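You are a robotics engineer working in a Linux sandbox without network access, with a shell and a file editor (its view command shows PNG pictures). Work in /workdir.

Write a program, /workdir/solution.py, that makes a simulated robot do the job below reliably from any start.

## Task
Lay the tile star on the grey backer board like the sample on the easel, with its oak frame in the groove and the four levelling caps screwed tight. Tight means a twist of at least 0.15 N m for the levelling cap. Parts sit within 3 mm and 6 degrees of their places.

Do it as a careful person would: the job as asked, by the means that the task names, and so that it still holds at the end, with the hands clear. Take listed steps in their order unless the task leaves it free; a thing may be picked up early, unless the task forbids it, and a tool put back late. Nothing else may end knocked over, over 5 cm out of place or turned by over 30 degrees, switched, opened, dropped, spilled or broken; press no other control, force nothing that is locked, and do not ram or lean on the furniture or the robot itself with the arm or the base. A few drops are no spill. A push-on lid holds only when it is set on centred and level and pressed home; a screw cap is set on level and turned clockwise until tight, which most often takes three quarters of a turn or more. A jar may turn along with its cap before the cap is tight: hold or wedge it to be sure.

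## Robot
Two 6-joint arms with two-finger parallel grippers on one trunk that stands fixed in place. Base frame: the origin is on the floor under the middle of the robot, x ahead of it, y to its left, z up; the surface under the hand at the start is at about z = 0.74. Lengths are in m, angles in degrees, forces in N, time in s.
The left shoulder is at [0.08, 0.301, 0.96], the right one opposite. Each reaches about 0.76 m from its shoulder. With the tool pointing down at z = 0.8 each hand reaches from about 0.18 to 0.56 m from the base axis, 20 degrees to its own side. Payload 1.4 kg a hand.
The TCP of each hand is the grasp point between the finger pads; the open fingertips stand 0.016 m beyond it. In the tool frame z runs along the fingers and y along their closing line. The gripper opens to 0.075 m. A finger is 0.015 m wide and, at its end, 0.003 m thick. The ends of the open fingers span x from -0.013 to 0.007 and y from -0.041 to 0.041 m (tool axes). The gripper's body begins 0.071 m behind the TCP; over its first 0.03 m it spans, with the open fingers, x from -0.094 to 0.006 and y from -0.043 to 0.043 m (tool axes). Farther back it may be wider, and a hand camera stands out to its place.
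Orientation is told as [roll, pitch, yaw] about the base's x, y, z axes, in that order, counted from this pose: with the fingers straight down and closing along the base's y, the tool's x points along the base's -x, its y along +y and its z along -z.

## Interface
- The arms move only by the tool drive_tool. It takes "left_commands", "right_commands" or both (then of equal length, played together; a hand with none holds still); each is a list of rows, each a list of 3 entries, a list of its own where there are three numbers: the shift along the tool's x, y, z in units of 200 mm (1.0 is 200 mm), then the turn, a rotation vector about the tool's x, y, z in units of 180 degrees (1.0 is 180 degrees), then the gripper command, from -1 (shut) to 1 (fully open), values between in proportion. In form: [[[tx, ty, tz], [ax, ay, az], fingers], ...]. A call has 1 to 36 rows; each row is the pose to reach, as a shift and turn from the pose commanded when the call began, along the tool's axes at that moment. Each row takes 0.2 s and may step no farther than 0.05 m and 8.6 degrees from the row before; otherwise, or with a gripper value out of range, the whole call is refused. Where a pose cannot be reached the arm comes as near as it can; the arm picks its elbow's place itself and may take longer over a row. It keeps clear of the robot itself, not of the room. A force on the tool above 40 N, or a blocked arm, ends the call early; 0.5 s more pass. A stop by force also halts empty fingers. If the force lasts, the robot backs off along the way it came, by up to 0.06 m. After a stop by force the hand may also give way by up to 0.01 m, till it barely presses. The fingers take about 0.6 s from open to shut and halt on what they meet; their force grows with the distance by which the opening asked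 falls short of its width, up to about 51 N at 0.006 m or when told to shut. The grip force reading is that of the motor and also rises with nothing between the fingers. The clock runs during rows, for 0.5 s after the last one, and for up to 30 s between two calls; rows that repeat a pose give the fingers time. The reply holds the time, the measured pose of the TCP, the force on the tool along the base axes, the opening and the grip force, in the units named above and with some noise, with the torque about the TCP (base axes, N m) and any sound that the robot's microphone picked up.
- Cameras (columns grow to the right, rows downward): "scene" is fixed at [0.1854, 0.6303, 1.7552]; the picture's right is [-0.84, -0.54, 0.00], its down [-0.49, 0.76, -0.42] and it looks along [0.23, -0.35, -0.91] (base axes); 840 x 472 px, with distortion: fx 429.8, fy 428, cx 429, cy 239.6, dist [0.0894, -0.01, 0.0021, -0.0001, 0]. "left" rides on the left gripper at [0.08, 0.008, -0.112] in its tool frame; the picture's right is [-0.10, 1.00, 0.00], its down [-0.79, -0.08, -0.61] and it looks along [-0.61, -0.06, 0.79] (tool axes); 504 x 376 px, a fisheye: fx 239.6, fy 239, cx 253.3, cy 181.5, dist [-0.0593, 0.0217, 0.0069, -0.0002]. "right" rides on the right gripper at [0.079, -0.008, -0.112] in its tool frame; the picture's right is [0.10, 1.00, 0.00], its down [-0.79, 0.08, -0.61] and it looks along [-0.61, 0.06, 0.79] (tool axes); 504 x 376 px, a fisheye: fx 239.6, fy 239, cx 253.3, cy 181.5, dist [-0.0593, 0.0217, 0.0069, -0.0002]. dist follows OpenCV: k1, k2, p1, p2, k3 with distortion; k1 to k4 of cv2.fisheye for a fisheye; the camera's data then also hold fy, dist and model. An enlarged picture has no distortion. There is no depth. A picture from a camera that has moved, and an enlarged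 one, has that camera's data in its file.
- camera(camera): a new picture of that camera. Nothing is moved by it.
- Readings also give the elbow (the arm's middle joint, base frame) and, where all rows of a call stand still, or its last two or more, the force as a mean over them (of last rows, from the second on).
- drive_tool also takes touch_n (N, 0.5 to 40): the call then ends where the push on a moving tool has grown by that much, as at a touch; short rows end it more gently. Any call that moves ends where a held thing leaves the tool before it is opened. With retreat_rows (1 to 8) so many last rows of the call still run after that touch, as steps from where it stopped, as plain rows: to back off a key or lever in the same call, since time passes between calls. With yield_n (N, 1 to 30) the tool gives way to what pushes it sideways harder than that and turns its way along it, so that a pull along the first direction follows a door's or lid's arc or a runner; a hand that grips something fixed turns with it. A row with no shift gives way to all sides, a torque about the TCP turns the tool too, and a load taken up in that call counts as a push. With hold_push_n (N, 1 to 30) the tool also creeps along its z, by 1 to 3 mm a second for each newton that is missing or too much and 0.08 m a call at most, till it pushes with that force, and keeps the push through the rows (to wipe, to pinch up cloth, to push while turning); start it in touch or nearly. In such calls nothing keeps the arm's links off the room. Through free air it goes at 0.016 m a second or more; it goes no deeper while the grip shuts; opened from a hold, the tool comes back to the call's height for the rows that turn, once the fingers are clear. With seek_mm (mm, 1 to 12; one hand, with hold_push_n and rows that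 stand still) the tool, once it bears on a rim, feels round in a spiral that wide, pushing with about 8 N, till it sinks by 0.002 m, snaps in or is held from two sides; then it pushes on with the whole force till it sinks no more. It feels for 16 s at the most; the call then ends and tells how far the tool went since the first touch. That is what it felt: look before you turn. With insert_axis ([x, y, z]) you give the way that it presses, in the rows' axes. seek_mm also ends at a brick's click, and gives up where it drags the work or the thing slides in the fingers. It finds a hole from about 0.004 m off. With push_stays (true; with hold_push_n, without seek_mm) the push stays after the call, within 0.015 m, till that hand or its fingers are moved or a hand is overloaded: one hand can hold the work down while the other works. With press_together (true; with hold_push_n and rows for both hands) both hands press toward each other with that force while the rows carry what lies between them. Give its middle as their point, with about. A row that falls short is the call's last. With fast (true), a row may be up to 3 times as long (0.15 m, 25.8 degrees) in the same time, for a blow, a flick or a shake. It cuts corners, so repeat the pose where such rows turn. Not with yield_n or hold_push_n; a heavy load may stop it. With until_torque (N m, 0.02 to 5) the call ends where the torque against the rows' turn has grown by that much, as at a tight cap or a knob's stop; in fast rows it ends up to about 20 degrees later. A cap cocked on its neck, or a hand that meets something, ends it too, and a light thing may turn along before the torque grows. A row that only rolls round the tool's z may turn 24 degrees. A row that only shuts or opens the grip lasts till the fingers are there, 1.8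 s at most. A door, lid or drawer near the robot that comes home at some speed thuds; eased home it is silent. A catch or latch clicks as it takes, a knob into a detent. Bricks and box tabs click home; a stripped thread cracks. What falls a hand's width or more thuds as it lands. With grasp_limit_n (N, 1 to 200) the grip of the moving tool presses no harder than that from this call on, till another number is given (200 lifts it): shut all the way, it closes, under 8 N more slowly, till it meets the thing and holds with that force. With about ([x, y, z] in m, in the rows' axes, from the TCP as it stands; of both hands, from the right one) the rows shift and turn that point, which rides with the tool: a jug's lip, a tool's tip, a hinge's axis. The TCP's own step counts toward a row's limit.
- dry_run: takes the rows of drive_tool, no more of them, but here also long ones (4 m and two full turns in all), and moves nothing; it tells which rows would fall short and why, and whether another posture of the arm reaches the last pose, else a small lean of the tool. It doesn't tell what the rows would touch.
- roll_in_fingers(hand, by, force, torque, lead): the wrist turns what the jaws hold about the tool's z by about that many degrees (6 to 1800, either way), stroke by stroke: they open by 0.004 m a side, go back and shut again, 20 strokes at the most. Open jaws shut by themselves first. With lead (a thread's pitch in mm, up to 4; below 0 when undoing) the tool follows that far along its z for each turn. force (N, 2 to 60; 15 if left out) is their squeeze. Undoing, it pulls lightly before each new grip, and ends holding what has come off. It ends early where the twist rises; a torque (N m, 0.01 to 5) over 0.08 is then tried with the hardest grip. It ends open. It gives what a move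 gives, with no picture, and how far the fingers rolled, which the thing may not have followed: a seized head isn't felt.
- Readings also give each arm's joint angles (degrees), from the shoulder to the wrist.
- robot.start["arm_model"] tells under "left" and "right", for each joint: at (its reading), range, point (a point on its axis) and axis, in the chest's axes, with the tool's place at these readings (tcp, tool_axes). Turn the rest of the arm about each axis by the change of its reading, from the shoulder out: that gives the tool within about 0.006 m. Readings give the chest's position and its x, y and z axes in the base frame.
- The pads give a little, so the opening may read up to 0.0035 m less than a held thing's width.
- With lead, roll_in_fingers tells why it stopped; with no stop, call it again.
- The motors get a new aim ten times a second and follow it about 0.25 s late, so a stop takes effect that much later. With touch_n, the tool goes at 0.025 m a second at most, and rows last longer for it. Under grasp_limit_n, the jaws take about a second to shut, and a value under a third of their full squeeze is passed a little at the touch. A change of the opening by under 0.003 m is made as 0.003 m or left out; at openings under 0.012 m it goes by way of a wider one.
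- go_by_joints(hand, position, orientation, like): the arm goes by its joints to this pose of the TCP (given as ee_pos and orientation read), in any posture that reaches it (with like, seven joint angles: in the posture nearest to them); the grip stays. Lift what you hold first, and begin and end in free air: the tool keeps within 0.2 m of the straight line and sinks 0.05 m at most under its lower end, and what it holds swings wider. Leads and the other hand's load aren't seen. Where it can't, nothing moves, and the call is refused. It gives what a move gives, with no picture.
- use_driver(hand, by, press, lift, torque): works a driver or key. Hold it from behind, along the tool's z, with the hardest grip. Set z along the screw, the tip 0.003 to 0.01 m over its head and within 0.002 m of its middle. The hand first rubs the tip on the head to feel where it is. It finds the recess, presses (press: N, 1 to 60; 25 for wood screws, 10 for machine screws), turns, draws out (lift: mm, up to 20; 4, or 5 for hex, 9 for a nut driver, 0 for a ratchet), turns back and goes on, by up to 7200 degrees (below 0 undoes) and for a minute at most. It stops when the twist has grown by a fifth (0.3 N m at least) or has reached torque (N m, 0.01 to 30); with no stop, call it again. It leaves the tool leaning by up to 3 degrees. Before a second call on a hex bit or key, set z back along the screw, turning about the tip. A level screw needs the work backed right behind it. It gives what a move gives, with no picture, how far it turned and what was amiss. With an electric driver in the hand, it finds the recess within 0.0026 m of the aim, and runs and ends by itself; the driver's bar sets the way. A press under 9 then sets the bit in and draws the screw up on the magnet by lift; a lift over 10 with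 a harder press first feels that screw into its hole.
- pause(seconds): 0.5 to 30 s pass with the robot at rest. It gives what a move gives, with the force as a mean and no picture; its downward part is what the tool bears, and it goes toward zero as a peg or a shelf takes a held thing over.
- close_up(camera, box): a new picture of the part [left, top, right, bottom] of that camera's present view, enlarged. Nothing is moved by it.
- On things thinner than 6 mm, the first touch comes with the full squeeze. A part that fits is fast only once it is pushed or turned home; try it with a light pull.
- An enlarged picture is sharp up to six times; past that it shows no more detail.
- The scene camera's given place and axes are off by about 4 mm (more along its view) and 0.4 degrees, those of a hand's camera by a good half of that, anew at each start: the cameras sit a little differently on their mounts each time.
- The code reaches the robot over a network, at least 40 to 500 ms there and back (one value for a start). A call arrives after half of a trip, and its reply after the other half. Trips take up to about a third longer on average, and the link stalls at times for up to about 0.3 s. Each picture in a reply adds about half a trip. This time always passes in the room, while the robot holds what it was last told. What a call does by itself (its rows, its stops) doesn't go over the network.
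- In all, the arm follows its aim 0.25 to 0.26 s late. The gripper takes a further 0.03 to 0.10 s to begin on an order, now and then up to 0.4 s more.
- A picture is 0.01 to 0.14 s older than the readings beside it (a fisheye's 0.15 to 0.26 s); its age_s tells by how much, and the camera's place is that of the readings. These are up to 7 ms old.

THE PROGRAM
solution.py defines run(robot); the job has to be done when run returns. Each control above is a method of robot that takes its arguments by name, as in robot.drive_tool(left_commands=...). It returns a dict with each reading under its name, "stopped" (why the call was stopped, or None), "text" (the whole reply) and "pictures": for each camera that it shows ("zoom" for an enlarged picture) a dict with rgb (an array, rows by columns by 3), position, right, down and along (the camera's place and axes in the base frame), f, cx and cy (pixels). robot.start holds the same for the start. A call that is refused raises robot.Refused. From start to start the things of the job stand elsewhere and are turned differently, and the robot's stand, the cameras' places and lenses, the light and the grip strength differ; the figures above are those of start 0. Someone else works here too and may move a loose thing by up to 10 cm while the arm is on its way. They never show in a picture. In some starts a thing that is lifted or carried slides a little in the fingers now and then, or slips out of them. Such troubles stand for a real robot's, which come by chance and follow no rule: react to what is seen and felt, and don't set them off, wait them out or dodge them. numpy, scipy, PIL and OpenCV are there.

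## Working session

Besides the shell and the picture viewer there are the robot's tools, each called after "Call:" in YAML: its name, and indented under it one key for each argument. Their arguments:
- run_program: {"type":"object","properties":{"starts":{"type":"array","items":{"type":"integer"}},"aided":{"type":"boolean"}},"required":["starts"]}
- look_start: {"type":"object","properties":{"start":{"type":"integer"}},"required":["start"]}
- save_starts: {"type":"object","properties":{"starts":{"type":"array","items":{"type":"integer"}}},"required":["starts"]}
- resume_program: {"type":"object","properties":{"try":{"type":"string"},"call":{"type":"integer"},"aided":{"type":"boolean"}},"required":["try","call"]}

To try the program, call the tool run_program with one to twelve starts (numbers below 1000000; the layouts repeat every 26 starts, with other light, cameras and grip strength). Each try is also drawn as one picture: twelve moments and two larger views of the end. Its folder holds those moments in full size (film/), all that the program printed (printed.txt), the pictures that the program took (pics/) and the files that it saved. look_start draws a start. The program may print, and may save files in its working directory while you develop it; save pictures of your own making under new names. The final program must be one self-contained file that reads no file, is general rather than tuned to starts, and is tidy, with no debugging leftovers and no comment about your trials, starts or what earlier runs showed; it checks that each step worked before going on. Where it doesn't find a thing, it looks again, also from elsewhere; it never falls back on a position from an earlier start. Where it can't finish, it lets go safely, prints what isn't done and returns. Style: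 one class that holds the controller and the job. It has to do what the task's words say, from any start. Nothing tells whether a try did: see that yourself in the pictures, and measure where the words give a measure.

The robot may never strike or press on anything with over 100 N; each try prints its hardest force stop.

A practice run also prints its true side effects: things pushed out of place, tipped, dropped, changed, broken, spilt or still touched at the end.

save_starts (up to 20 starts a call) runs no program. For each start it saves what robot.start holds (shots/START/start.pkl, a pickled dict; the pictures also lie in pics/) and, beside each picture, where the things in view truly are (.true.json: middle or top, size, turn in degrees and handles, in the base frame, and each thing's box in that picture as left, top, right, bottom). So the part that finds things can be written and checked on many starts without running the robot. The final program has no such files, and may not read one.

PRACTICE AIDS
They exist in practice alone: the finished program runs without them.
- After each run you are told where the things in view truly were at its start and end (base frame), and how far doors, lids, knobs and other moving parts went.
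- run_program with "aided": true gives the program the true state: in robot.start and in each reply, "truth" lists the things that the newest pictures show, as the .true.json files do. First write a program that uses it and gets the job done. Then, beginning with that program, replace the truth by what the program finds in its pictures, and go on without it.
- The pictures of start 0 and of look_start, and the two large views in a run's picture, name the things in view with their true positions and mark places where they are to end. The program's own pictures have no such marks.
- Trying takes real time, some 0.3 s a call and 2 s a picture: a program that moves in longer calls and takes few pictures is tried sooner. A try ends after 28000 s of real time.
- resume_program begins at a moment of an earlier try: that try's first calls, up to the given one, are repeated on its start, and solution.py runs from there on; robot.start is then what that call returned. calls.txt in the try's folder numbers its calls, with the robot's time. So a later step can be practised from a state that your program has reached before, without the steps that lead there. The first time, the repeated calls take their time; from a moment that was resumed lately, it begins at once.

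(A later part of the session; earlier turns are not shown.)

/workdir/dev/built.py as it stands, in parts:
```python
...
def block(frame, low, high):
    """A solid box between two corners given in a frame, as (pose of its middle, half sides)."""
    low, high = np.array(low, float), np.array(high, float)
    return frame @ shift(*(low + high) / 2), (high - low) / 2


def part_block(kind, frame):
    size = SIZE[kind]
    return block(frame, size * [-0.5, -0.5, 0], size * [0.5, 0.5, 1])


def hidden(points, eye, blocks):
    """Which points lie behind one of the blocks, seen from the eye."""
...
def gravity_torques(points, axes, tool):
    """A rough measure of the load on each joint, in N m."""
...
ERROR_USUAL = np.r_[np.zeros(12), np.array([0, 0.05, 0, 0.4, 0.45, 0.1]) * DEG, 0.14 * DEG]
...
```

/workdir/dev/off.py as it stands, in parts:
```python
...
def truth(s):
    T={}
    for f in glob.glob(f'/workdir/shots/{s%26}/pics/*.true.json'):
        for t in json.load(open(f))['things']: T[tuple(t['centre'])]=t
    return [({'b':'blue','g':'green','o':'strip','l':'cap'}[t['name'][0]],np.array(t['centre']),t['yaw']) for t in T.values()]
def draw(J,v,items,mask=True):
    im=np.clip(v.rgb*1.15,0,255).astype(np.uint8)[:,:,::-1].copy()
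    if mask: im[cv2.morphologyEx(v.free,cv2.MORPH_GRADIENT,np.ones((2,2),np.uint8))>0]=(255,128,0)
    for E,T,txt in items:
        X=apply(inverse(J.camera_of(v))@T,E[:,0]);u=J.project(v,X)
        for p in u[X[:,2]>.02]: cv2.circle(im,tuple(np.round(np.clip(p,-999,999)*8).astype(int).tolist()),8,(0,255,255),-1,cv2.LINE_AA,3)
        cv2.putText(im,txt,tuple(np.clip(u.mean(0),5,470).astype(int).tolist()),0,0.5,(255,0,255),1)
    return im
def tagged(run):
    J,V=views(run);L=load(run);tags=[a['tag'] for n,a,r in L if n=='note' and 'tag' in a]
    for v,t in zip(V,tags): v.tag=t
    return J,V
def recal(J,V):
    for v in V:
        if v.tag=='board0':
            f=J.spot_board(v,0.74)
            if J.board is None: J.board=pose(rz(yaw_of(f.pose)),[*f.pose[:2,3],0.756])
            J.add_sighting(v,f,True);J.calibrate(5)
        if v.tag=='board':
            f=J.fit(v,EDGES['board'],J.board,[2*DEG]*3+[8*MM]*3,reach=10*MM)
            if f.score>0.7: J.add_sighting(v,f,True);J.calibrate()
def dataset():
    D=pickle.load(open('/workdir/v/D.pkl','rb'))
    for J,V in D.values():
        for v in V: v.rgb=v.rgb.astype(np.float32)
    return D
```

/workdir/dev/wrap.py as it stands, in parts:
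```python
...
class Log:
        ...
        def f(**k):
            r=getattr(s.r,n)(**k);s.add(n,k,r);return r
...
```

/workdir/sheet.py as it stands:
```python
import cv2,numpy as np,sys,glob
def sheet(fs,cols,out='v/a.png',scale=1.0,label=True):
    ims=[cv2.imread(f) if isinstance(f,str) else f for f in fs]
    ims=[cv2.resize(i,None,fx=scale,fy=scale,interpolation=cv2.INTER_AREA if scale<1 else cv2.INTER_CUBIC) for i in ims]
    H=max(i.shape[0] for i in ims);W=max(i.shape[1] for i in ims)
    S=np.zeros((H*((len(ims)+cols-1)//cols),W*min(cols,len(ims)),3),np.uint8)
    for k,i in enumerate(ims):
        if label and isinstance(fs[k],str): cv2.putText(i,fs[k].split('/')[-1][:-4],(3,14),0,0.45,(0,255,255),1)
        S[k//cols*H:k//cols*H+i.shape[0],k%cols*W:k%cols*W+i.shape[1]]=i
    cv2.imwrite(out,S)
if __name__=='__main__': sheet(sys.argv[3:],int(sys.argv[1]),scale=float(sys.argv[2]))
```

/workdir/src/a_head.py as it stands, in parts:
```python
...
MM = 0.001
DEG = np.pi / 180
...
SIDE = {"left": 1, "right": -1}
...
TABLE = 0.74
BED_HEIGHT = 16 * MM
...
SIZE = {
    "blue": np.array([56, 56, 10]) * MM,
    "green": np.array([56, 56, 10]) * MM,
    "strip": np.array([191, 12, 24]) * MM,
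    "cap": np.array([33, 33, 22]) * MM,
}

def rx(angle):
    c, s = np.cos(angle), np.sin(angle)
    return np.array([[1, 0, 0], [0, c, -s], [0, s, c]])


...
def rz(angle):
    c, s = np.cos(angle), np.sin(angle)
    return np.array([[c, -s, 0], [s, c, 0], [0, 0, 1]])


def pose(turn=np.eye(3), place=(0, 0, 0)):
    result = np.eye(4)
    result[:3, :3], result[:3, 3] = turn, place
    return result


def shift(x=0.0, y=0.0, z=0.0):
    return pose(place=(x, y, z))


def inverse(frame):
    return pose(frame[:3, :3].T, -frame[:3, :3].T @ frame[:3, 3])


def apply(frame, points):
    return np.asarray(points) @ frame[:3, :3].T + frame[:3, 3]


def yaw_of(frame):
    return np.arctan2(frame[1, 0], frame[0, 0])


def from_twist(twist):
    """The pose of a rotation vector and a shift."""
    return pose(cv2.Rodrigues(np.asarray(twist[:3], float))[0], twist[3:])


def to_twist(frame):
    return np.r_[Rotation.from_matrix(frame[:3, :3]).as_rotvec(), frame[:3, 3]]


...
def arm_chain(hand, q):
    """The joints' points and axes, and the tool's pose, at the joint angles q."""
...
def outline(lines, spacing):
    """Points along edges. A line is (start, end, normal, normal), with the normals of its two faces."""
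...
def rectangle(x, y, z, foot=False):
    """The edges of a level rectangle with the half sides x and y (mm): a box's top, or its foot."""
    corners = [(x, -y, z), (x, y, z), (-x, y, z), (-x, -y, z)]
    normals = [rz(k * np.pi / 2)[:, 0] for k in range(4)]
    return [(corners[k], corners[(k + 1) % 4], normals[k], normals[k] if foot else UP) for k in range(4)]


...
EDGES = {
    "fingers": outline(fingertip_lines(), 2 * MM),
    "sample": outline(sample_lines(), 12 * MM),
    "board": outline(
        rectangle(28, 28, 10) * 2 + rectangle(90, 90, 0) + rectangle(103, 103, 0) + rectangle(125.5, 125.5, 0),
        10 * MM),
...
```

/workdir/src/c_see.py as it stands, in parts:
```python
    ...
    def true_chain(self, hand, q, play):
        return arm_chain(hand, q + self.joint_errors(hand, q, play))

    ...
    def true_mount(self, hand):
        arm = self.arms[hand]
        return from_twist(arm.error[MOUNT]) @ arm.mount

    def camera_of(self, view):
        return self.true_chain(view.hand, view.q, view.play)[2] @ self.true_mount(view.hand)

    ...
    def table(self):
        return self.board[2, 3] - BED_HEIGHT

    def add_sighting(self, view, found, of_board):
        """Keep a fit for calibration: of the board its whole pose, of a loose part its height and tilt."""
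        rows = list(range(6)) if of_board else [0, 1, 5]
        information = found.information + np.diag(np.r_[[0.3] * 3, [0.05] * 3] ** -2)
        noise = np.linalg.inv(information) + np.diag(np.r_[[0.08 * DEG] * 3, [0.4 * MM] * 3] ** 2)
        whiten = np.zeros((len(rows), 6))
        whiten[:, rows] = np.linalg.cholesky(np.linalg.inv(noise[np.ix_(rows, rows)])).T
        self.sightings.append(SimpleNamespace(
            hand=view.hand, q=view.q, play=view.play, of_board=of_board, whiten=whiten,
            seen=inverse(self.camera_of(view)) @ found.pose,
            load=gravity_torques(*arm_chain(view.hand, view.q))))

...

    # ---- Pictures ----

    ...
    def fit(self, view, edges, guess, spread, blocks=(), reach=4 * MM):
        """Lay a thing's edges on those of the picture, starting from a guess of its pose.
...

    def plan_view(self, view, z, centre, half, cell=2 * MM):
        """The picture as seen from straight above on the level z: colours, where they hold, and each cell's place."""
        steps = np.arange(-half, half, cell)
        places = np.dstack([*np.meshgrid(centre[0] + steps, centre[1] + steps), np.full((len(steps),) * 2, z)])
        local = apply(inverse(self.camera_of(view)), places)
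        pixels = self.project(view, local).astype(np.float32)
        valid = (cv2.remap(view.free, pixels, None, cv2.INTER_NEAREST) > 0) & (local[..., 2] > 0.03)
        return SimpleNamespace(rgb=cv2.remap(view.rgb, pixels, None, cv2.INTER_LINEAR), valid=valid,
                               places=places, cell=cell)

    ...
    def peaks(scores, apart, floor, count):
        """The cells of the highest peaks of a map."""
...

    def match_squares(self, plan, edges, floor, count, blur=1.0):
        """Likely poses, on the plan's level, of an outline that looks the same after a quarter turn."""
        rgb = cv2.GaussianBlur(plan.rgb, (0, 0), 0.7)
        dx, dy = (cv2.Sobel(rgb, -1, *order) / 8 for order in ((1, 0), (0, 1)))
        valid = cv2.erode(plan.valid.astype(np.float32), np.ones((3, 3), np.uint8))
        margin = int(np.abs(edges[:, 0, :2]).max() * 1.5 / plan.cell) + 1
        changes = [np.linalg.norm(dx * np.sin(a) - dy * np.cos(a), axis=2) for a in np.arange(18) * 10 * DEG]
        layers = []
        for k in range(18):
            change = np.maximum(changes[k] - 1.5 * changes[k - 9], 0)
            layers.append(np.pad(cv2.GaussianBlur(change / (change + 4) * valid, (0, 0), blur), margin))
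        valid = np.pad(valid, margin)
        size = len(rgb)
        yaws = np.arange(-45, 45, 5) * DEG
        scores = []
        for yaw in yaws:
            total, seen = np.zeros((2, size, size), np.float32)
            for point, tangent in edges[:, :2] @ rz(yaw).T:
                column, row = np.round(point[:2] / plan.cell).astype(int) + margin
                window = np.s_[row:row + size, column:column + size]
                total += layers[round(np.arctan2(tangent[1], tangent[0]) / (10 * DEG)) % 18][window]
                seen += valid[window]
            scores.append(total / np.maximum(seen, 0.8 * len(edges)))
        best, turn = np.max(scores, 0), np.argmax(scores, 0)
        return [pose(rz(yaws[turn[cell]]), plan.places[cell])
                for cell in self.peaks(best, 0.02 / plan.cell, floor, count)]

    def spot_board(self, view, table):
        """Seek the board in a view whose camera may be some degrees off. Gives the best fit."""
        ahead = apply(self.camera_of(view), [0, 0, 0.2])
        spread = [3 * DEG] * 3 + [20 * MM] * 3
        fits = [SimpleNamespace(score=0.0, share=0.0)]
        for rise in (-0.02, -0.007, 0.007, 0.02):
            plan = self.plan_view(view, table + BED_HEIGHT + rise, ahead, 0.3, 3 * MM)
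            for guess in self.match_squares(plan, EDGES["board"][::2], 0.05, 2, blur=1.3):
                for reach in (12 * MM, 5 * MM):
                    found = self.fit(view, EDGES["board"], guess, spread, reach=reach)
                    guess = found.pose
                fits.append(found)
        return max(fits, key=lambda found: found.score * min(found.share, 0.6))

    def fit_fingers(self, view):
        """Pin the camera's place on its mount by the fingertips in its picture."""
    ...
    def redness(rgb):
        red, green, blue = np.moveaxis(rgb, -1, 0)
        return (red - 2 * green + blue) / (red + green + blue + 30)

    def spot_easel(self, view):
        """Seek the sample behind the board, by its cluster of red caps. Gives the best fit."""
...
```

View /workdir/v/a.png

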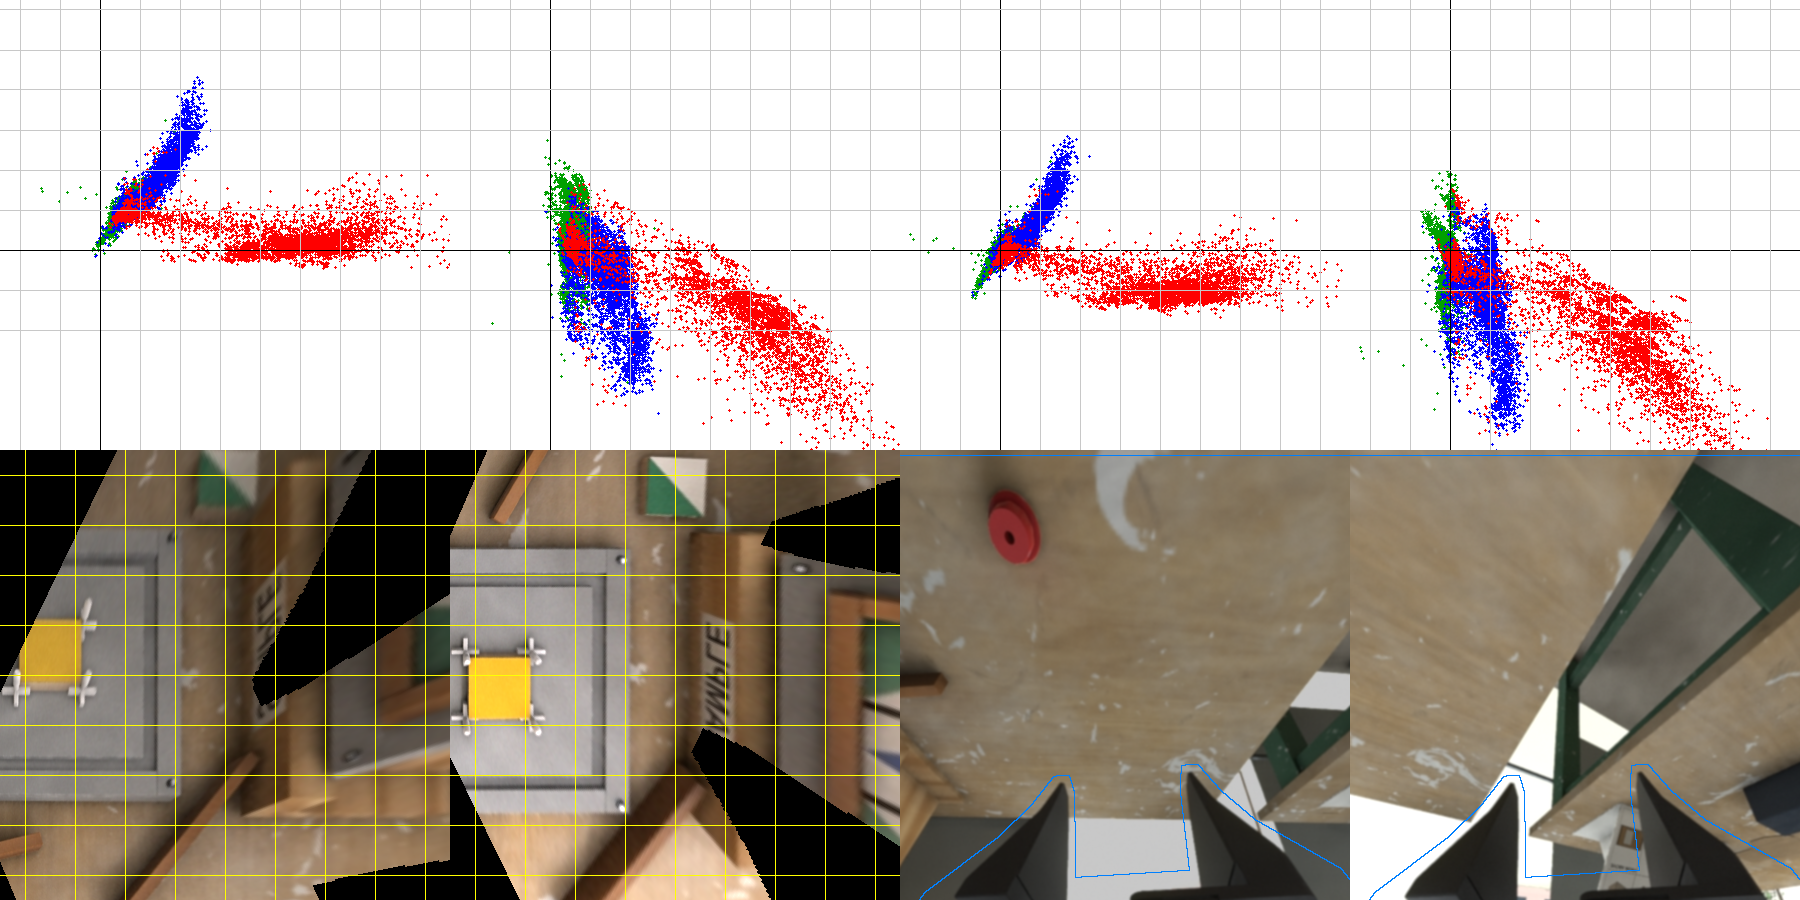

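```bash
cd /workdir && python3 - <<'E'
s=open('/workdir/src/c_see.py').read()
i=s.index("    def match_squares");j=s.index("    def spot_board")
s=s[:i]+'''    def match(self, plan, valid, layers, probes, floor, count):
        """The best poses on a plan. For each yaw, probes lists (layer, point): where each layer should be high."""
        margin = int(max(np.abs(point).max() for _, points in probes for _, point in points) / plan.cell) + 2
        layers = [np.pad((layer * valid).astype(np.float32), margin) for layer in layers]
        size, valid = len(valid), np.pad(valid.astype(np.float32), margin)
        scores = []
        for _, points in probes:
            total, seen = np.zeros((2, size, size), np.float32)
            for layer, point in points:
                column, row = np.round(point[:2] / plan.cell).astype(int) + margin
                total += layers[layer][row:row + size, column:column + size]
                seen += valid[row:row + size, column:column + size]
            scores.append(total / np.maximum(seen, 0.8 * len(points)))
        best, turn = np.max(scores, 0), np.argmax(scores, 0)
        return [pose(rz(probes[turn[cell]][0]), plan.places[cell])
                for cell in self.peaks(best, 0.016 / plan.cell, floor, count)]

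    def match_squares(self, plan, edges, floor, count, blur=1.0):
        """Likely poses, on the plan's level, of an outline that looks the same after a quarter turn."""
        rgb = cv2.GaussianBlur(plan.rgb, (0, 0), 0.7)
        dx, dy = (cv2.Sobel(rgb, -1, *order) / 8 for order in ((1, 0), (0, 1)))
        valid = cv2.erode(plan.valid.astype(np.uint8), np.ones((3, 3), np.uint8))
        changes = [np.linalg.norm(dx * np.sin(a) - dy * np.cos(a), axis=2) for a in np.arange(18) * 10 * DEG]
        changes = [np.maximum(changes[k] - 1.5 * changes[k - 9], 0) for k in range(18)]
        layers = [cv2.GaussianBlur(change / (change + 4) * valid, (0, 0), blur) for change in changes]
        probes = [(yaw, [(round(np.arctan2(tangent[1], tangent[0]) / (10 * DEG)) % 18, point)
                         for point, tangent in edges[:, :2] @ rz(yaw).T]) for yaw in np.arange(-45, 45, 5) * DEG]
        return self.match(plan, valid, layers, probes, floor, count)

'''+s[j:]
s=s.replace('''def plan_view(self, view, z, centre, half, cell=2 * MM):''','''def plan_view(self, view, z, centre, half, cell=2 * MM, blocks=()):''')
s=s.replace('''        return SimpleNamespace(rgb=cv2.remap(view.rgb, pixels''','''        valid &= np.linalg.norm(local, axis=2) < 0.6
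        valid[valid] = ~hidden(places[valid], self.camera_of(view)[:3, 3], blocks)
        return SimpleNamespace(rgb=cv2.remap(view.rgb, pixels''')
s+='''
    def easel_blocks(self):
        if self.easel is None:
            return [block(self.board, (0.17, -0.17, -0.02), (0.45, 0.17, 0.3))]
        foot = pose(rz(yaw_of(self.easel)), [*self.easel[:2, 3], self.table])
        return [block(self.easel, (-0.127, -0.127, -0.05), (0.127, 0.127, 0.02)),
                block(self.easel, (-0.05, -0.05, 0), (0.05, 0.05, 0.033)),
                block(foot, (-0.087, -0.142, 0), (0.12, 0.142, 0.03)),
                block(foot, (-0.055, -0.12, 0), (0.11, 0.12, 0.06))]

    def board_block(self):
        return block(self.board, (-0.1255, -0.1255, -BED_HEIGHT), (0.1255, 0.1255, 0))

    @staticmethod
    def read_tile(plan, guess):
        """Tell a tile's kind and turn from its pattern. Gives the kind, the pose and how clear the pattern is."""
        x, y = np.meshgrid(*[np.arange(-24, 25, 3.0)] * 2)
        inside = {"blue": (28 - x - 2 * np.abs(y)) / 2.24, "green": (x + y) / 1.41}
        readings = []
        for (kind, depth), quarter in product(inside.items(), range(4)):
            frame = guess @ pose(rz(quarter * np.pi / 2))
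            cells = ((apply(frame, np.dstack([x, y, 0 * x]) * MM) - plan.places[0, 0]) / plan.cell).astype(np.float32)
            colours = np.log(cv2.remap(plan.rgb, cells[..., 0], cells[..., 1], cv2.INTER_LINEAR) + 8)
            valid = cv2.remap(plan.valid.astype(np.uint8), cells[..., 0], cells[..., 1], cv2.INTER_NEAREST) > 0
            tinted, white = colours[(depth > 3) & valid], colours[(depth < -3) & valid]
            if min(len(tinted), len(white)) > 20:
                red, green, blue = tinted.mean(0) - white.mean(0)
                hue = blue - green if kind == "blue" else green - blue
                clear = -red / (tinted[:, 0].std() + white[:, 0].std() + 0.03)
                readings.append((clear if hue > 0 and green > red else 0.0, kind, frame))
        return max(readings, key=lambda reading: reading[0], default=(0.0, None, None))

    def spot_parts(self, view, centre, half, level=None):
        """All loose parts that a view shows in a square of the table."""
        level = self.table if level is None else level
        fixed = self.easel_blocks() + ([self.board_block()] if level == self.table else [])
        low, top = (self.plan_view(view, level + rise, centre, half, blocks=fixed) for rise in (3 * MM, 21 * MM))
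        if low.valid.sum() < 200:
            return []
        guesses = []
        plan = self.plan_view(view, level + 10 * MM, centre, half, blocks=fixed)
        for guess in self.match_squares(plan, outline(rectangle(28, 28, 0), 8 * MM), 0.25, 12):
            clear, kind, frame = self.read_tile(plan, guess)
            if clear > 1.0:
                guesses.append((kind, frame))
        both = low.valid & top.valid
        red = np.minimum(self.redness(low.rgb), self.redness(top.rgb))
        for cell in self.peaks(cv2.GaussianBlur(((red > 0.15) & both).astype(np.float32), (0, 0), 4), 10, 0.3, 5):
            guesses.append(("cap", shift(*low.places[cell])))
        warmth = [np.log((each.rgb[..., 0] + 4) / (each.rgb[..., 1] + 4)) for each in (low, top)]
        oak = np.clip((np.minimum(*warmth) - np.median(warmth[0][low.valid]) - 0.05) / 0.08, 0, 1) * (red < 0.15)
        oak = cv2.GaussianBlur(oak.astype(np.float32), (0, 0), 1.2)
        probes = [(yaw, [(0, rz(yaw)[:, 0] * along * MM) for along in range(-90, 91, 9)]
                   + [(1, rz(yaw) @ point * MM) for point in product((-102, 102), (-1, 1), (0,))]
                   + [(1, rz(yaw) @ point * MM) for point in product((-60, 0, 60), (-14, 14), (0,))])
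                  for yaw in np.arange(0, 180, 3) * DEG]
        guesses += [("strip", guess) for guess in self.match(low, both, [oak, 1 - oak], probes, 0.62, 6)]
        parts = []
        for kind, guess in guesses:
            guess = pose(guess[:3, :3], [*guess[:2, 3], level])
            others = [part_block(k, pose(g[:3, :3], [*g[:2, 3], level])) for k, g in guesses
                      if not self.same_place(kind, guess, g)]
            found = self.fit(view, EDGES[kind], guess, [1 * DEG, 1 * DEG, 4 * DEG, 5 * MM, 5 * MM, 2 * MM],
                             fixed + others)
            if found.score > 0.55 and found.share > 0.55:
                found.kind = kind
                found.quality = found.score**2 * found.share / np.linalg.norm(self.camera_of(view)[:3, 3] - guess[:3, 3])
                parts.append(found)
        parts.sort(key=lambda part: -part.quality)
        return [part for k, part in enumerate(parts)
                if not any(self.same_place(other.kind, other.pose, part.pose) for other in parts[:k])]

    @staticmethod
    def same_place(kind, frame, other):
        """Whether another pose lies within a part's footprint."""
        return np.all(np.abs((inverse(frame) @ other)[:2, 3]) < SIZE[kind][:2] / 2 + 4 * MM)
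'''
open('/workdir/src/c_see.py','w').write(s)
E
cat > t9.py <<'E'
from dev.off import *
D=dataset();ims=[];allerr={k:[] for k in SIZE}
for s,(J,V) in D.items():
    J.easel=J.spot_easel([v for v in V if v.tag=='easel'][0]).pose
    T=truth(s);hit=np.zeros(len(T),int);false=[];t0=time.time()
    for v in V:
        if v.tag!='survey': continue
        C=J.camera_of(v);c=apply(J.true_chain(v.hand,v.q,v.play)[2],[0,0,.24])[:2]
        P=J.spot_parts(v,c,0.32);bad=False
        for p in P:
            d=[np.linalg.norm(t[1][:2]-p.pose[:2,3])+(t[0]!=p.kind) for t in T];k=int(np.argmin(d))
            if d[k]<0.025:
                hit[k]+=1;dy=(yaw_of(p.pose)/DEG-T[k][2]);per=180 if p.kind=='strip' else 360
                allerr[p.kind].append([*((p.pose[:3,3]-[*T[k][1][:2],J.table])/MM),(dy+per/2+20)%per-per/2-20,p.score,p.share])
            else: false.append((p.kind,p.pose[:2,3].round(3).tolist(),round(p.score,2),round(p.share,2)));bad=True
        if bad: ims.append(draw(J,v,[(EDGES[p.kind],p.pose,f'{p.kind[0]}{p.score:.2f}') for p in P]))
    print(s,len(T),'missed',[(T[k][0],T[k][1][:2].tolist()) for k in np.where(hit==0)[0]],'false',false,round(time.time()-t0))
for k,e in allerr.items():
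    e=np.array(e);print(k,len(e),'med',np.median(e,0).round(2),'sd',e.std(0).round(2),'min',e.min(0).round(2),'max',e.max(0).round(2))
if ims: sheet(ims[:8],4,scale=0.9)
E
OMP_NUM_THREADS=1 python3 t9.py
```

```text
7 16 missed [] false [('strip', [0.538, -0.23], np.float64(0.73), np.float64(0.93))] 6
9 16 missed [] false [('strip', [0.69, -0.194], np.float64(0.68), np.float64(1.0)), ('strip', [0.593, 0.161], np.float64(0.73), np.float64(1.0)), ('strip', [0.561, -0.32], np.float64(0.74), np.float64(0.82))] 6
11 16 missed [] false [('strip', [0.595, 0.247], np.float64(0.69), np.float64(0.82)), ('green', [0.598, 0.632], np.float64(0.7), np.float64(0.57))] 6
12 16 missed [] false [('green', [0.567, 0.693], np.float64(0.58), np.float64(1.0)), ('strip', [0.56, 0.155], np.float64(0.56), np.float64(0.86)), ('strip', [0.448, -0.42], np.float64(0.56), np.float64(0.82))] 6
16 16 missed [] false [('strip', [0.595, 0.304], np.float64(0.7), np.float64(0.65)), ('cap', [0.643, 0.137], np.float64(0.65), np.float64(0.98)), ('strip', [0.528, 0.254], np.float64(0.78), np.float64(1.0)), ('strip', [0.584, 0.26], np.float64(0.76), np.float64(0.78)), ('cap', [0.63, 0.139], np.float64(0.65), np.float64(0.94)), ('strip', [0.562, -0.469], np.float64(0.66), np.float64(0.78)), ('strip', [0.563, -0.473], np.float64(0.66), np.float64(0.84))] 6
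18 16 missed [] false [('strip', [0.592, 0.13], np.float64(0.8), np.float64(0.57)), ('strip', [0.512, -0.275], np.float64(0.65), np.float64(0.83))] 5
20 16 missed [] false [('strip', [0.564, 0.289], np.float64(0.67), np.float64(0.83)), ('strip', [0.629, 0.174], np.float64(0.79), np.float64(0.87)), ('strip', [0.524, -0.291], np.float64(0.69), np.float64(0.76))] 5
23 16 missed [] false [('strip', [0.556, 0.229], np.float64(0.56), np.float64(0.77)), ('strip', [0.477, 0.184], np.float64(0.63), np.float64(0.8)), ('strip', [0.496, 0.13], np.float64(0.62), np.float64(0.68))] 5
blue 65 med [-7.29  2.2  -0.61 90.    0.96  1.  ] sd [6.39 5.11 0.88 0.77 0.03 0.1 ] min [-19.04  -5.88  -3.24  88.47   0.86   0.56] max [ 8.   17.79  0.79 92.05  0.99  1.  ]
green 73 med [-3.91 -2.39 -0.19  0.5   0.93  1.  ] sd [8.61 6.34 0.82 0.77 0.05 0.1 ] min [-20.88 -11.39  -2.71  -1.01   0.64   0.57] max [16.88 16.73  2.26  1.71  0.98  1.  ]
strip 84 med [-5.32  1.59 -0.64  0.12  0.79  0.94] sd [7.07 8.43 1.44 0.85 0.08 0.12] min [-19.89 -23.9   -4.67  -1.46   0.58   0.58] max [14.69 19.14  3.24  2.18  0.94  1.  ]
cap 72 med [ -6.53   1.99  -1.94 -22.     0.81   1.  ] sd [  6.77   6.03   1.13 116.81   0.07   0.04] min [ -19.29   -7.67   -4.94 -197.      0.57    0.79] max [ 10.3   16.85   3.15 159.     0.89   1.  ]
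```

```bash
cd /workdir && python3 - <<'E'
s=open('/workdir/src/c_see.py').read()
i=s.index("    def add_sighting");j=s.index("    # ---- Pictures")
s=s[:i]+'''    def add_sighting(self, view, found, part=None):
        """Keep a fit of the board, or of a part on the table, for calibration."""
        information = found.information + np.diag(np.r_[[3.0] * 3, [0.05] * 3] ** -2)
        noise = np.linalg.inv(information) + np.diag(np.r_[[0.08 * DEG] * 3, [0.4 * MM] * 3] ** 2)
        self.sightings.append(SimpleNamespace(
            hand=view.hand, q=view.q, play=view.play, part=part, seen=inverse(self.camera_of(view)) @ found.pose,
            whiten=np.linalg.cholesky(np.linalg.inv(noise * (4 if part else 1))).T,
            load=gravity_torques(*arm_chain(view.hand, view.q))))

    def calibrate(self, rounds=3):
        """Fit both arms' errors, the board's pose and the parts' places to all sightings."""
        arms = list(self.arms.values())
        count = len(ERROR_USUAL)
        height = 2 * count
        for _ in range(rounds):
            firmness = np.r_[np.concatenate([arm.spread for arm in arms]), 2 * MM, np.ones(3 + 3 * len(self.parts))] ** -2
            normal, pull = np.diag(firmness), np.zeros(len(firmness))
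            pull[:height + 1] = np.r_[np.concatenate([arm.error - arm.usual for arm in arms]), self.table - TABLE]
            pull *= firmness
            for sighting in self.sightings:
                points, axes, tool = self.true_chain(sighting.hand, sighting.q, sighting.play)
                seen = tool @ self.true_mount(sighting.hand) @ sighting.seen
                axes, points = np.r_[axes, tool[:3, :3].T], np.r_[points, [tool[:3, 3]] * 3]
                turns = np.c_[axes, np.cross(axes, seen[:3, 3] - points)]
                slides = np.c_[np.zeros((3, 3)), tool[:3, :3].T]
                effect = np.r_[turns, slides, turns[:6] * sighting.load[:, None], -sighting.play * turns[:1],
                               -np.eye(6)[[5, 3, 4, 2]]]
                effect = sighting.whiten @ np.c_[effect[:, :3] @ seen[:3, :3], effect[:, 3:] @ seen[:3, :3]].T
                due = sighting.part.pose if sighting.part else self.board
                miss = sighting.whiten @ to_twist(inverse(due) @ seen)
                sighting.miss = np.sqrt(np.mean(miss**2))
                weight = 1 / (1 + (sighting.miss / 2) ** 2)
                number = sighting.part.number + 1 if sighting.part else 0
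                unknowns = np.r_[count * list(SIDE).index(sighting.hand) + np.arange(count),
                                 height, height + 1 + 3 * number + np.arange(3)]
                normal[np.ix_(unknowns, unknowns)] += weight * effect.T @ effect
                pull[unknowns] += weight * effect.T @ miss
            step = -np.linalg.solve(normal, pull)
            for k, arm in enumerate(arms):
                arm.error += step[k * count:(k + 1) * count]
            moves = step[height + 1:].reshape(-1, 3)
            self.board = flat(self.board[:2, 3] + moves[0, :2], self.board[2, 3] + step[height],
                              yaw_of(self.board) + moves[0, 2])
            for part, move in zip(self.parts, moves[1:]):
                part.pose = flat(part.pose[:2, 3] + move[:2], self.table, yaw_of(part.pose) + move[2])

'''+s[j:]
s=s.replace("            if found.score > 0.55 and found.share > 0.55:","            if found.score > GOOD_FIT[kind] and found.share > 0.55:")
s+='''
    @staticmethod
    def turned_like(kind, frame, other):
        """Of the poses in which a part looks the same, the one that is turned most like another."""
        turn = (yaw_of(other) - yaw_of(frame) + np.pi) % (2 * np.pi) - np.pi
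        return {"cap": turn, "strip": np.pi * (abs(turn) > np.pi / 2)}.get(kind, 0.0)

    def survey_view(self, view):
        """Enter what a view shows of the table into the list of parts and into the calibration."""
        board = self.fit(view, EDGES["board"], self.board, [1 * DEG] * 3 + [5 * MM] * 3, reach=6 * MM)
        if board.score > 0.75 and board.share > 0.5:
            self.add_sighting(view, board)
        ahead = apply(self.true_chain(view.hand, view.q, view.play)[2], [0, 0, 0.24])
        for found in self.spot_parts(view, ahead, 0.32):
            def apart(part):
                offset = (inverse(part.pose) @ found.pose)[:2, 3]
                return np.linalg.norm(offset * [0.4 if part.kind == "strip" else 1, 1])

            part = min((part for part in self.parts if part.kind == found.kind), key=apart, default=None)
            if part is None or apart(part) > 0.028:
                part = SimpleNamespace(kind=found.kind, number=len(self.parts), quality=0.0, placed=False,
                                       pose=flat(found.pose[:2, 3], self.table, yaw_of(found.pose)))
                self.parts.append(part)
            part.quality += found.quality
            turn = pose(rz(self.turned_like(part.kind, found.pose, part.pose)))
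            spread = np.kron(np.eye(2), turn[:3, :3])
            found.pose, found.information = found.pose @ turn, spread.T @ found.information @ spread
            if part.kind == "cap":
                found.information[2], found.information[:, 2] = 0, 0
            self.add_sighting(view, found, part)
        self.calibrate()
'''
open('/workdir/src/c_see.py','w').write(s)
s=open('/workdir/src/a_head.py').read()
s=s.replace('''def inverse(frame):''','''def flat(place, z, yaw):
    """A level pose."""
    return pose(rz(yaw), (place[0], place[1], z))


def inverse(frame):''')
s=s.replace('''

def rx(angle)''','''GOOD_FIT = {"blue": 0.75, "green": 0.75, "strip": 0.6, "cap": 0.55}


def rx(angle)''',1)
open('/workdir/src/a_head.py','w').write(s)
s=open('/workdir/dev/off.py').read()
s=s.replace("add_sighting(v,f,True)","add_sighting(v,f)").replace("            if f.score>0.7: J.add_sighting(v,f);J.calibrate()\n","            if f.score>0.7: J.add_sighting(v,f);J.calibrate()\n        if v.tag=='finger': J.fit_fingers(v)\n        if v.tag=='easel' and J.easel is None: J.easel=J.spot_easel(v).pose\n")
open('/workdir/dev/off.py','w').write(s)
E
cat > t9.py <<'E'
from dev.off import *
D={}
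for s in (7,9,11,12,16,18,20,23):
    J,V=tagged(f'011_start{s}');recal(J,V);J.robot=None;t0=time.time()
    for v in V:
        if v.tag=='survey': J.survey_view(v)
    J.calibrate(5)
    T=truth(s);E=[];false=[]
    for p in J.parts:
        d=[np.linalg.norm(t[1][:2]-p.pose[:2,3])+(t[0]!=p.kind) for t in T];k=int(np.argmin(d))
        if d[k]<0.025: E.append((p.pose[:2,3]-T[k][1][:2])/MM)
        else: false.append((p.kind,p.pose[:2,3].round(3).tolist(),round(p.quality,2)))
    ms={k:np.round(np.median([x.miss for x in J.sightings if (x.part.kind if x.part else 'board')==k]),1) for k in['board',*SIZE]}
    print(s,len(J.parts),len(E),false,'err',np.mean(E,0).round(1),np.std(E,0).round(1),(J.board[:3,3]/MM).round(1),round(yaw_of(J.board)/DEG,2),*ms.values(),'minq',round(min(p.quality for p in J.parts),1),round(time.time()-t0))
    for v in V: v.rgb=v.rgb.astype(np.float16)
    D[s]=J,V
pickle.dump(D,open('v/D.pkl','wb'))
for h in SIDE: print(np.array([J.arms[h].error[[1,2,13,14,15,16,17,18]]/DEG for J,V in D.values()]).round(2))
E
OMP_NUM_THREADS=1 python3 t9.py
```

```text
7 16 16 [] err [-4.3  4.2] [2.8 1.9] [512.7 -36.  756.6] 0.49 1.0 0.3 0.4 0.7 0.7 minq 1.7 9
9 16 16 [] err [-16.4  -1.4] [2.2 2.8] [499.7   8.6 755.3] -0.4 1.4 0.3 0.2 0.8 0.2 minq 1.8 5
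11 16 16 [] err [-1.4 -1.6] [1.  1.8] [565.7 -41.6 756.6] -0.14 1.1 0.5 0.5 0.7 0.6 minq 1.4 7
12 16 16 [] err [-10.   -3.3] [1.7 2. ] [455.9 -42.6 757.1] -0.33 1.0 0.3 0.3 0.7 0.2 minq 2.6 6
16 16 15 [('cap', [-13.414, -25.819], np.float64(2.43))] err [-14.2   4.4] [2.9 2.4] [502.8  15.2 758.8] 0.55 1.6 0.5 0.8 1.3 0.5 minq 2.4 6
18 16 15 [('strip', [0.75, -0.313], np.float64(1.0))] err [ 1.1 12.5] [11.2  3.5] [468.2 -25.7 755.3] 1.92 1.2 0.6 0.3 0.8 0.5 minq 1.0 6
20 16 15 [('cap', [0.482, 0.108], np.float64(3.05))] err [-3.5 -4. ] [1.4 1.7] [462.7   6.1 755.6] -0.42 1.0 0.3 0.1 0.5 0.3 minq 2.5 8
23 16 14 [('cap', [0.228, -0.073], np.float64(3.27)), ('cap', [0.574, 0.182], np.float64(5.29))] err [-4.   5.2] [4.6 1.9] [461.8 -84.  756.1] 0.85 1.1 0.4 0.4 1.8 14.5 minq 1.8 6
[[-1.68  0.9   0.11 -0.04  0.94  1.01  0.11  0.11]
 [-0.95  1.14  0.08 -0.11  0.66  0.77  0.11  0.14]
 [-1.54  0.39  0.1   0.01  0.54  1.09  0.1   0.15]
 [-0.77  0.17  0.07 -0.05  0.82  0.76  0.11  0.15]
 [-1.61  1.07  0.11 -0.01  0.81  0.95  0.11  0.11]
 [-1.32  0.26  0.1   0.16  0.82  0.93  0.11  0.11]
 [-1.42  1.31  0.09 -0.11  0.91  0.89  0.1   0.11]
 [-1.38 -0.05  0.09  0.19  0.81  1.02  0.1   0.1 ]]
[[-0.98  0.35  0.06 -0.03  0.78  0.9   0.1   0.1 ]
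 [-0.02  0.27  0.04 -0.04  0.67  0.97  0.1   0.14]
 [-1.16  0.81  0.06 -0.04  0.79  0.95  0.1   0.13]
 [-1.37  1.47  0.07 -0.13  0.86  0.86  0.1   0.11]
 [-1.96  1.03  0.11 -0.02  0.84  0.85  0.1   0.11]
 [-0.98  0.32  0.06 -0.08  0.79  0.95  0.1   0.13]
 [-0.4   0.08  0.05 -0.07  0.85  0.98  0.1   0.11]
 [-1.    0.64  0.04 -0.03  0.9   0.84  0.1   0.14]]
```

```bash
cd /workdir && sed -i 's/2 \* MM, np.ones(3 + 3 \* len(self.parts))\] \*\* -2/2 * MM,\n                             np.tile([0.05, 0.05, 0.03], 1 + len(self.parts))] ** -2/' src/c_see.py && OMP_NUM_THREADS=1 python3 t9.py | head -8 && cat > t10.py <<'E'
from dev.off import *
from scipy.optimize import least_squares
from scipy.sparse import lil_matrix
D=pickle.load(open('v/D.pkl','rb'))
Js=[(s,J) for s,(J,V) in D.items()];del D
OB=[]
for n,(s,J) in enumerate(Js):
    T=truth(s)
    for x in J.sightings:
        if x.miss>3: continue
        due=None
        if x.part:
            p=x.part;d=[np.linalg.norm(t[1][:2]-p.pose[:2,3])+(t[0]!=p.kind) for t in T];k=int(np.argmin(d))
            if d[k]>0.03 or p.kind in('cap',): continue
            y=T[k][2]*DEG;y+=np.round((yaw_of(p.pose)-y)/(np.pi/2))*np.pi/2;due=flat(T[k][1],0.74,y)
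            W=np.linalg.cholesky(np.linalg.inv(np.linalg.inv(x.whiten.T@x.whiten)/4+np.diag(np.r_[0,0,.3*DEG,.3*MM,.3*MM,0]**2))).T
        else: W=x.whiten
        OB.append((n,list(SIDE).index(x.hand),x,due,W,{'blue':1,'green':1,'strip':2}[x.part.kind] if x.part else 0))
NG=9;NA=19;NS=2*NA+3
def res(p):
    g=p[:NG];r=[]
    for n,h,x,due,W,k in OB:
        J=Js[n][1];e=p[NG+n*NS+h*NA:][:NA];b=p[NG+n*NS+2*NA:][:3]
        q=x.q+e[:6]+(e[12:18]+np.r_[0,g[4:9]])*x.load;q[0]-=e[18]*x.play
        S=x.seen.copy();S[:3,3]*=1+g[k]
        seen=arm_chain(x.hand,q)[2]@from_twist(e[6:12])@J.arms[x.hand].mount@S
        d=inverse(seen)@(due if due is not None else flat(b,0.756+g[3],b[2]))
        r.append(W@np.r_[cv2.Rodrigues(d[:3,:3])[0].ravel(),d[:3,3]])
    for n,(s,J) in enumerate(Js):
        for h,a in enumerate(J.arms.values()):
            u=a.usual.copy();u[12:18]=0;sp=a.spread.copy();sp[12:18]=np.array([.01,.05,.05,.15,.15,.1])*DEG
            r.append((p[NG+n*NS+h*NA:][:NA]-u)/sp)
    return np.concatenate(r)
p0=np.zeros(NG+len(Js)*NS)
for n,(s,J) in enumerate(Js):
    p0[NG+n*NS:][:NS]=np.r_[np.concatenate([a.error for a in J.arms.values()]),J.board[:2,3],yaw_of(J.board)]
Sp=lil_matrix((len(res(p0)),len(p0)))
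for i,(n,h,*_) in enumerate(OB): Sp[6*i:6*i+6,:NG]=1;Sp[6*i:6*i+6,NG+n*NS+h*NA:NG+n*NS+h*NA+NA]=1;Sp[6*i:6*i+6,NG+n*NS+2*NA:NG+n*NS+NS]=1
for n in range(len(Js)):
    for j in range(2*NA): Sp[6*len(OB)+n*2*NA+j,NG+n*NS+j]=1
from scipy.optimize._numdiff import approx_derivative,group_columns
Sp=Sp.tocsr();grp=group_columns(Sp);p=p0
for it in range(5):
    r=res(p);A=approx_derivative(res,p,method='2-point',abs_step=1e-6,sparsity=(Sp,grp)).toarray();w=1/(1+(r/3)**2);w[6*len(OB):]=1
    H=A.T*w@A+np.eye(len(p));p=p-np.linalg.solve(H,A.T@(w*r))
print('rms',np.sqrt(np.mean(r[:6*len(OB)]**2)),[np.sqrt(np.mean(r[:6*len(OB)].reshape(-1,6)[[o[5]==k for o in OB]]**2)).round(2) for k in range(3)])
print('scale %',p[:3]*100,'bed mm',p[3]*1e3,'sag',p[4:9]/DEG, 'sd',np.sqrt(np.diag(np.linalg.inv(H))[:9])*np.r_[[100]*3,1e3,[1/DEG]*5])
P=p[NG:].reshape(len(Js),NS);E=np.r_[P[:,:NA],P[:,NA:2*NA]]
print((E[:,[0,1,2,3,4,5,13,14,15,16,18]]/DEG).round(2));print((P[:,-3:]/[MM,MM,DEG]).round(1).T)
E
OMP_NUM_THREADS=1 python3 t10.py
```

```text
7 16 16 [] err [-4.4  4.3] [3.1 1.6] [512.6 -35.4 756.2] 0.52 1.1 0.4 0.4 0.7 0.4 minq 1.7 7
9 16 16 [] err [-16.5  -1.3] [2.1 2.8] [499.6   8.6 755.3] -0.39 1.4 0.3 0.2 0.8 0.2 minq 1.8 6
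11 16 16 [] err [-2.5 -2.3] [1.6 1.4] [564.8 -42.9 757. ] -0.26 1.2 0.4 0.4 0.6 0.5 minq 1.4 8
12 16 16 [] err [-10.1  -3.4] [2.  2.1] [455.8 -42.5 757.3] -0.3 1.0 0.3 0.3 0.6 0.3 minq 2.6 8
16 16 16 [] err [-15.    5.1] [3.4 2.4] [502.2  15.8 758.9] 0.67 1.8 0.6 0.9 1.3 0.5 minq 2.4 8
18 16 15 [('strip', [0.75, -0.313], np.float64(1.0))] err [ 0.9 12.6] [11.3  3.5] [467.9 -25.5 755.4] 1.95 1.2 0.6 0.3 0.8 0.6 minq 1.0 8
20 16 16 [] err [-3.6 -3.7] [1.3 1.7] [462.5   6.3 755.6] -0.38 1.1 0.3 0.1 0.5 0.2 minq 2.5 9
23 16 16 [] err [-5.5  5.8] [5.2 2.2] [461.  -83.7 756.6] 0.97 1.0 0.3 0.4 1.5 0.5 minq 1.8 9
rms 3.322320556232397 [np.float64(1.86), np.float64(4.0), np.float64(3.89)]
scale % [-0.7422  0.694   0.7946] bed mm 3.4721981640965933 sag [ 0.0457 -0.3267  1.3083  0.6143  8.6409] sd [0.0454 0.0635 0.0825 0.1496 0.0131 0.0315 0.0516 0.1138 2.2263]
[[ 0.21 -0.3   0.89  1.23 -0.03  0.19  0.02 -0.02  0.01  0.06  0.12]
 [-0.38  1.4  -0.57  3.7   1.24 -2.56 -0.04 -0.05  0.05 -0.1   0.11]
 [-0.05 -1.48  2.29 -0.2   0.45  2.26  0.03 -0.03 -0.15  0.16  0.17]
 [ 0.61 -0.63  0.76  2.32 -0.36 -0.5   0.03  0.03  0.19 -0.04  0.12]
 [ 0.94  2.4  -1.38  3.73 -1.33 -5.48 -0.07 -0.01  0.14 -0.1   0.13]
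 [ 0.61  1.45 -0.57  2.13 -0.68  0.91 -0.06  0.02 -0.   -0.08  0.16]
 [ 0.22 -2.09  2.68 -0.75 -1.35 -3.7   0.08 -0.05 -0.06  0.05  0.11]
 [ 1.1   0.56  0.13  1.86 -1.09  1.3  -0.02  0.02  0.2  -0.    0.14]
 [ 0.07 -0.89  1.34  0.45 -0.49 -1.79  0.02 -0.   -0.11  0.04  0.12]
 [-0.71  2.78 -2.01  5.52  0.01  1.56 -0.08 -0.03  0.07 -0.04  0.11]
 [-0.34 -1.    1.61  0.01  1.    1.12  0.01  0.02 -0.21  0.07  0.15]
 [ 0.72  0.69  0.24  2.09 -1.6   0.59 -0.05 -0.01  0.09 -0.1   0.08]
 [-0.53  0.4   0.37  2.05  0.8   1.55 -0.01 -0.03 -0.09 -0.02  0.07]
 [ 0.64 -4.63  4.46 -3.1  -1.55 -2.84  0.14  0.06 -0.11  0.15  0.14]
 [ 0.82  0.16  0.16  1.52 -2.43 -0.33 -0.02  0.03  0.11 -0.07  0.1 ]
 [ 0.26 -1.32  1.64 -0.06 -0.77 -1.64  0.02  0.05 -0.11  0.02  0.17]]
[[513.9 507.8 564.1 460.6 512.1 465.3 463.  463.9]
 [-39.9   9.5 -39.6 -37.3  10.5 -43.   10.3 -89.6]
 [ -0.   -0.2   0.    0.2   0.    0.1   0.    0. ]]
```

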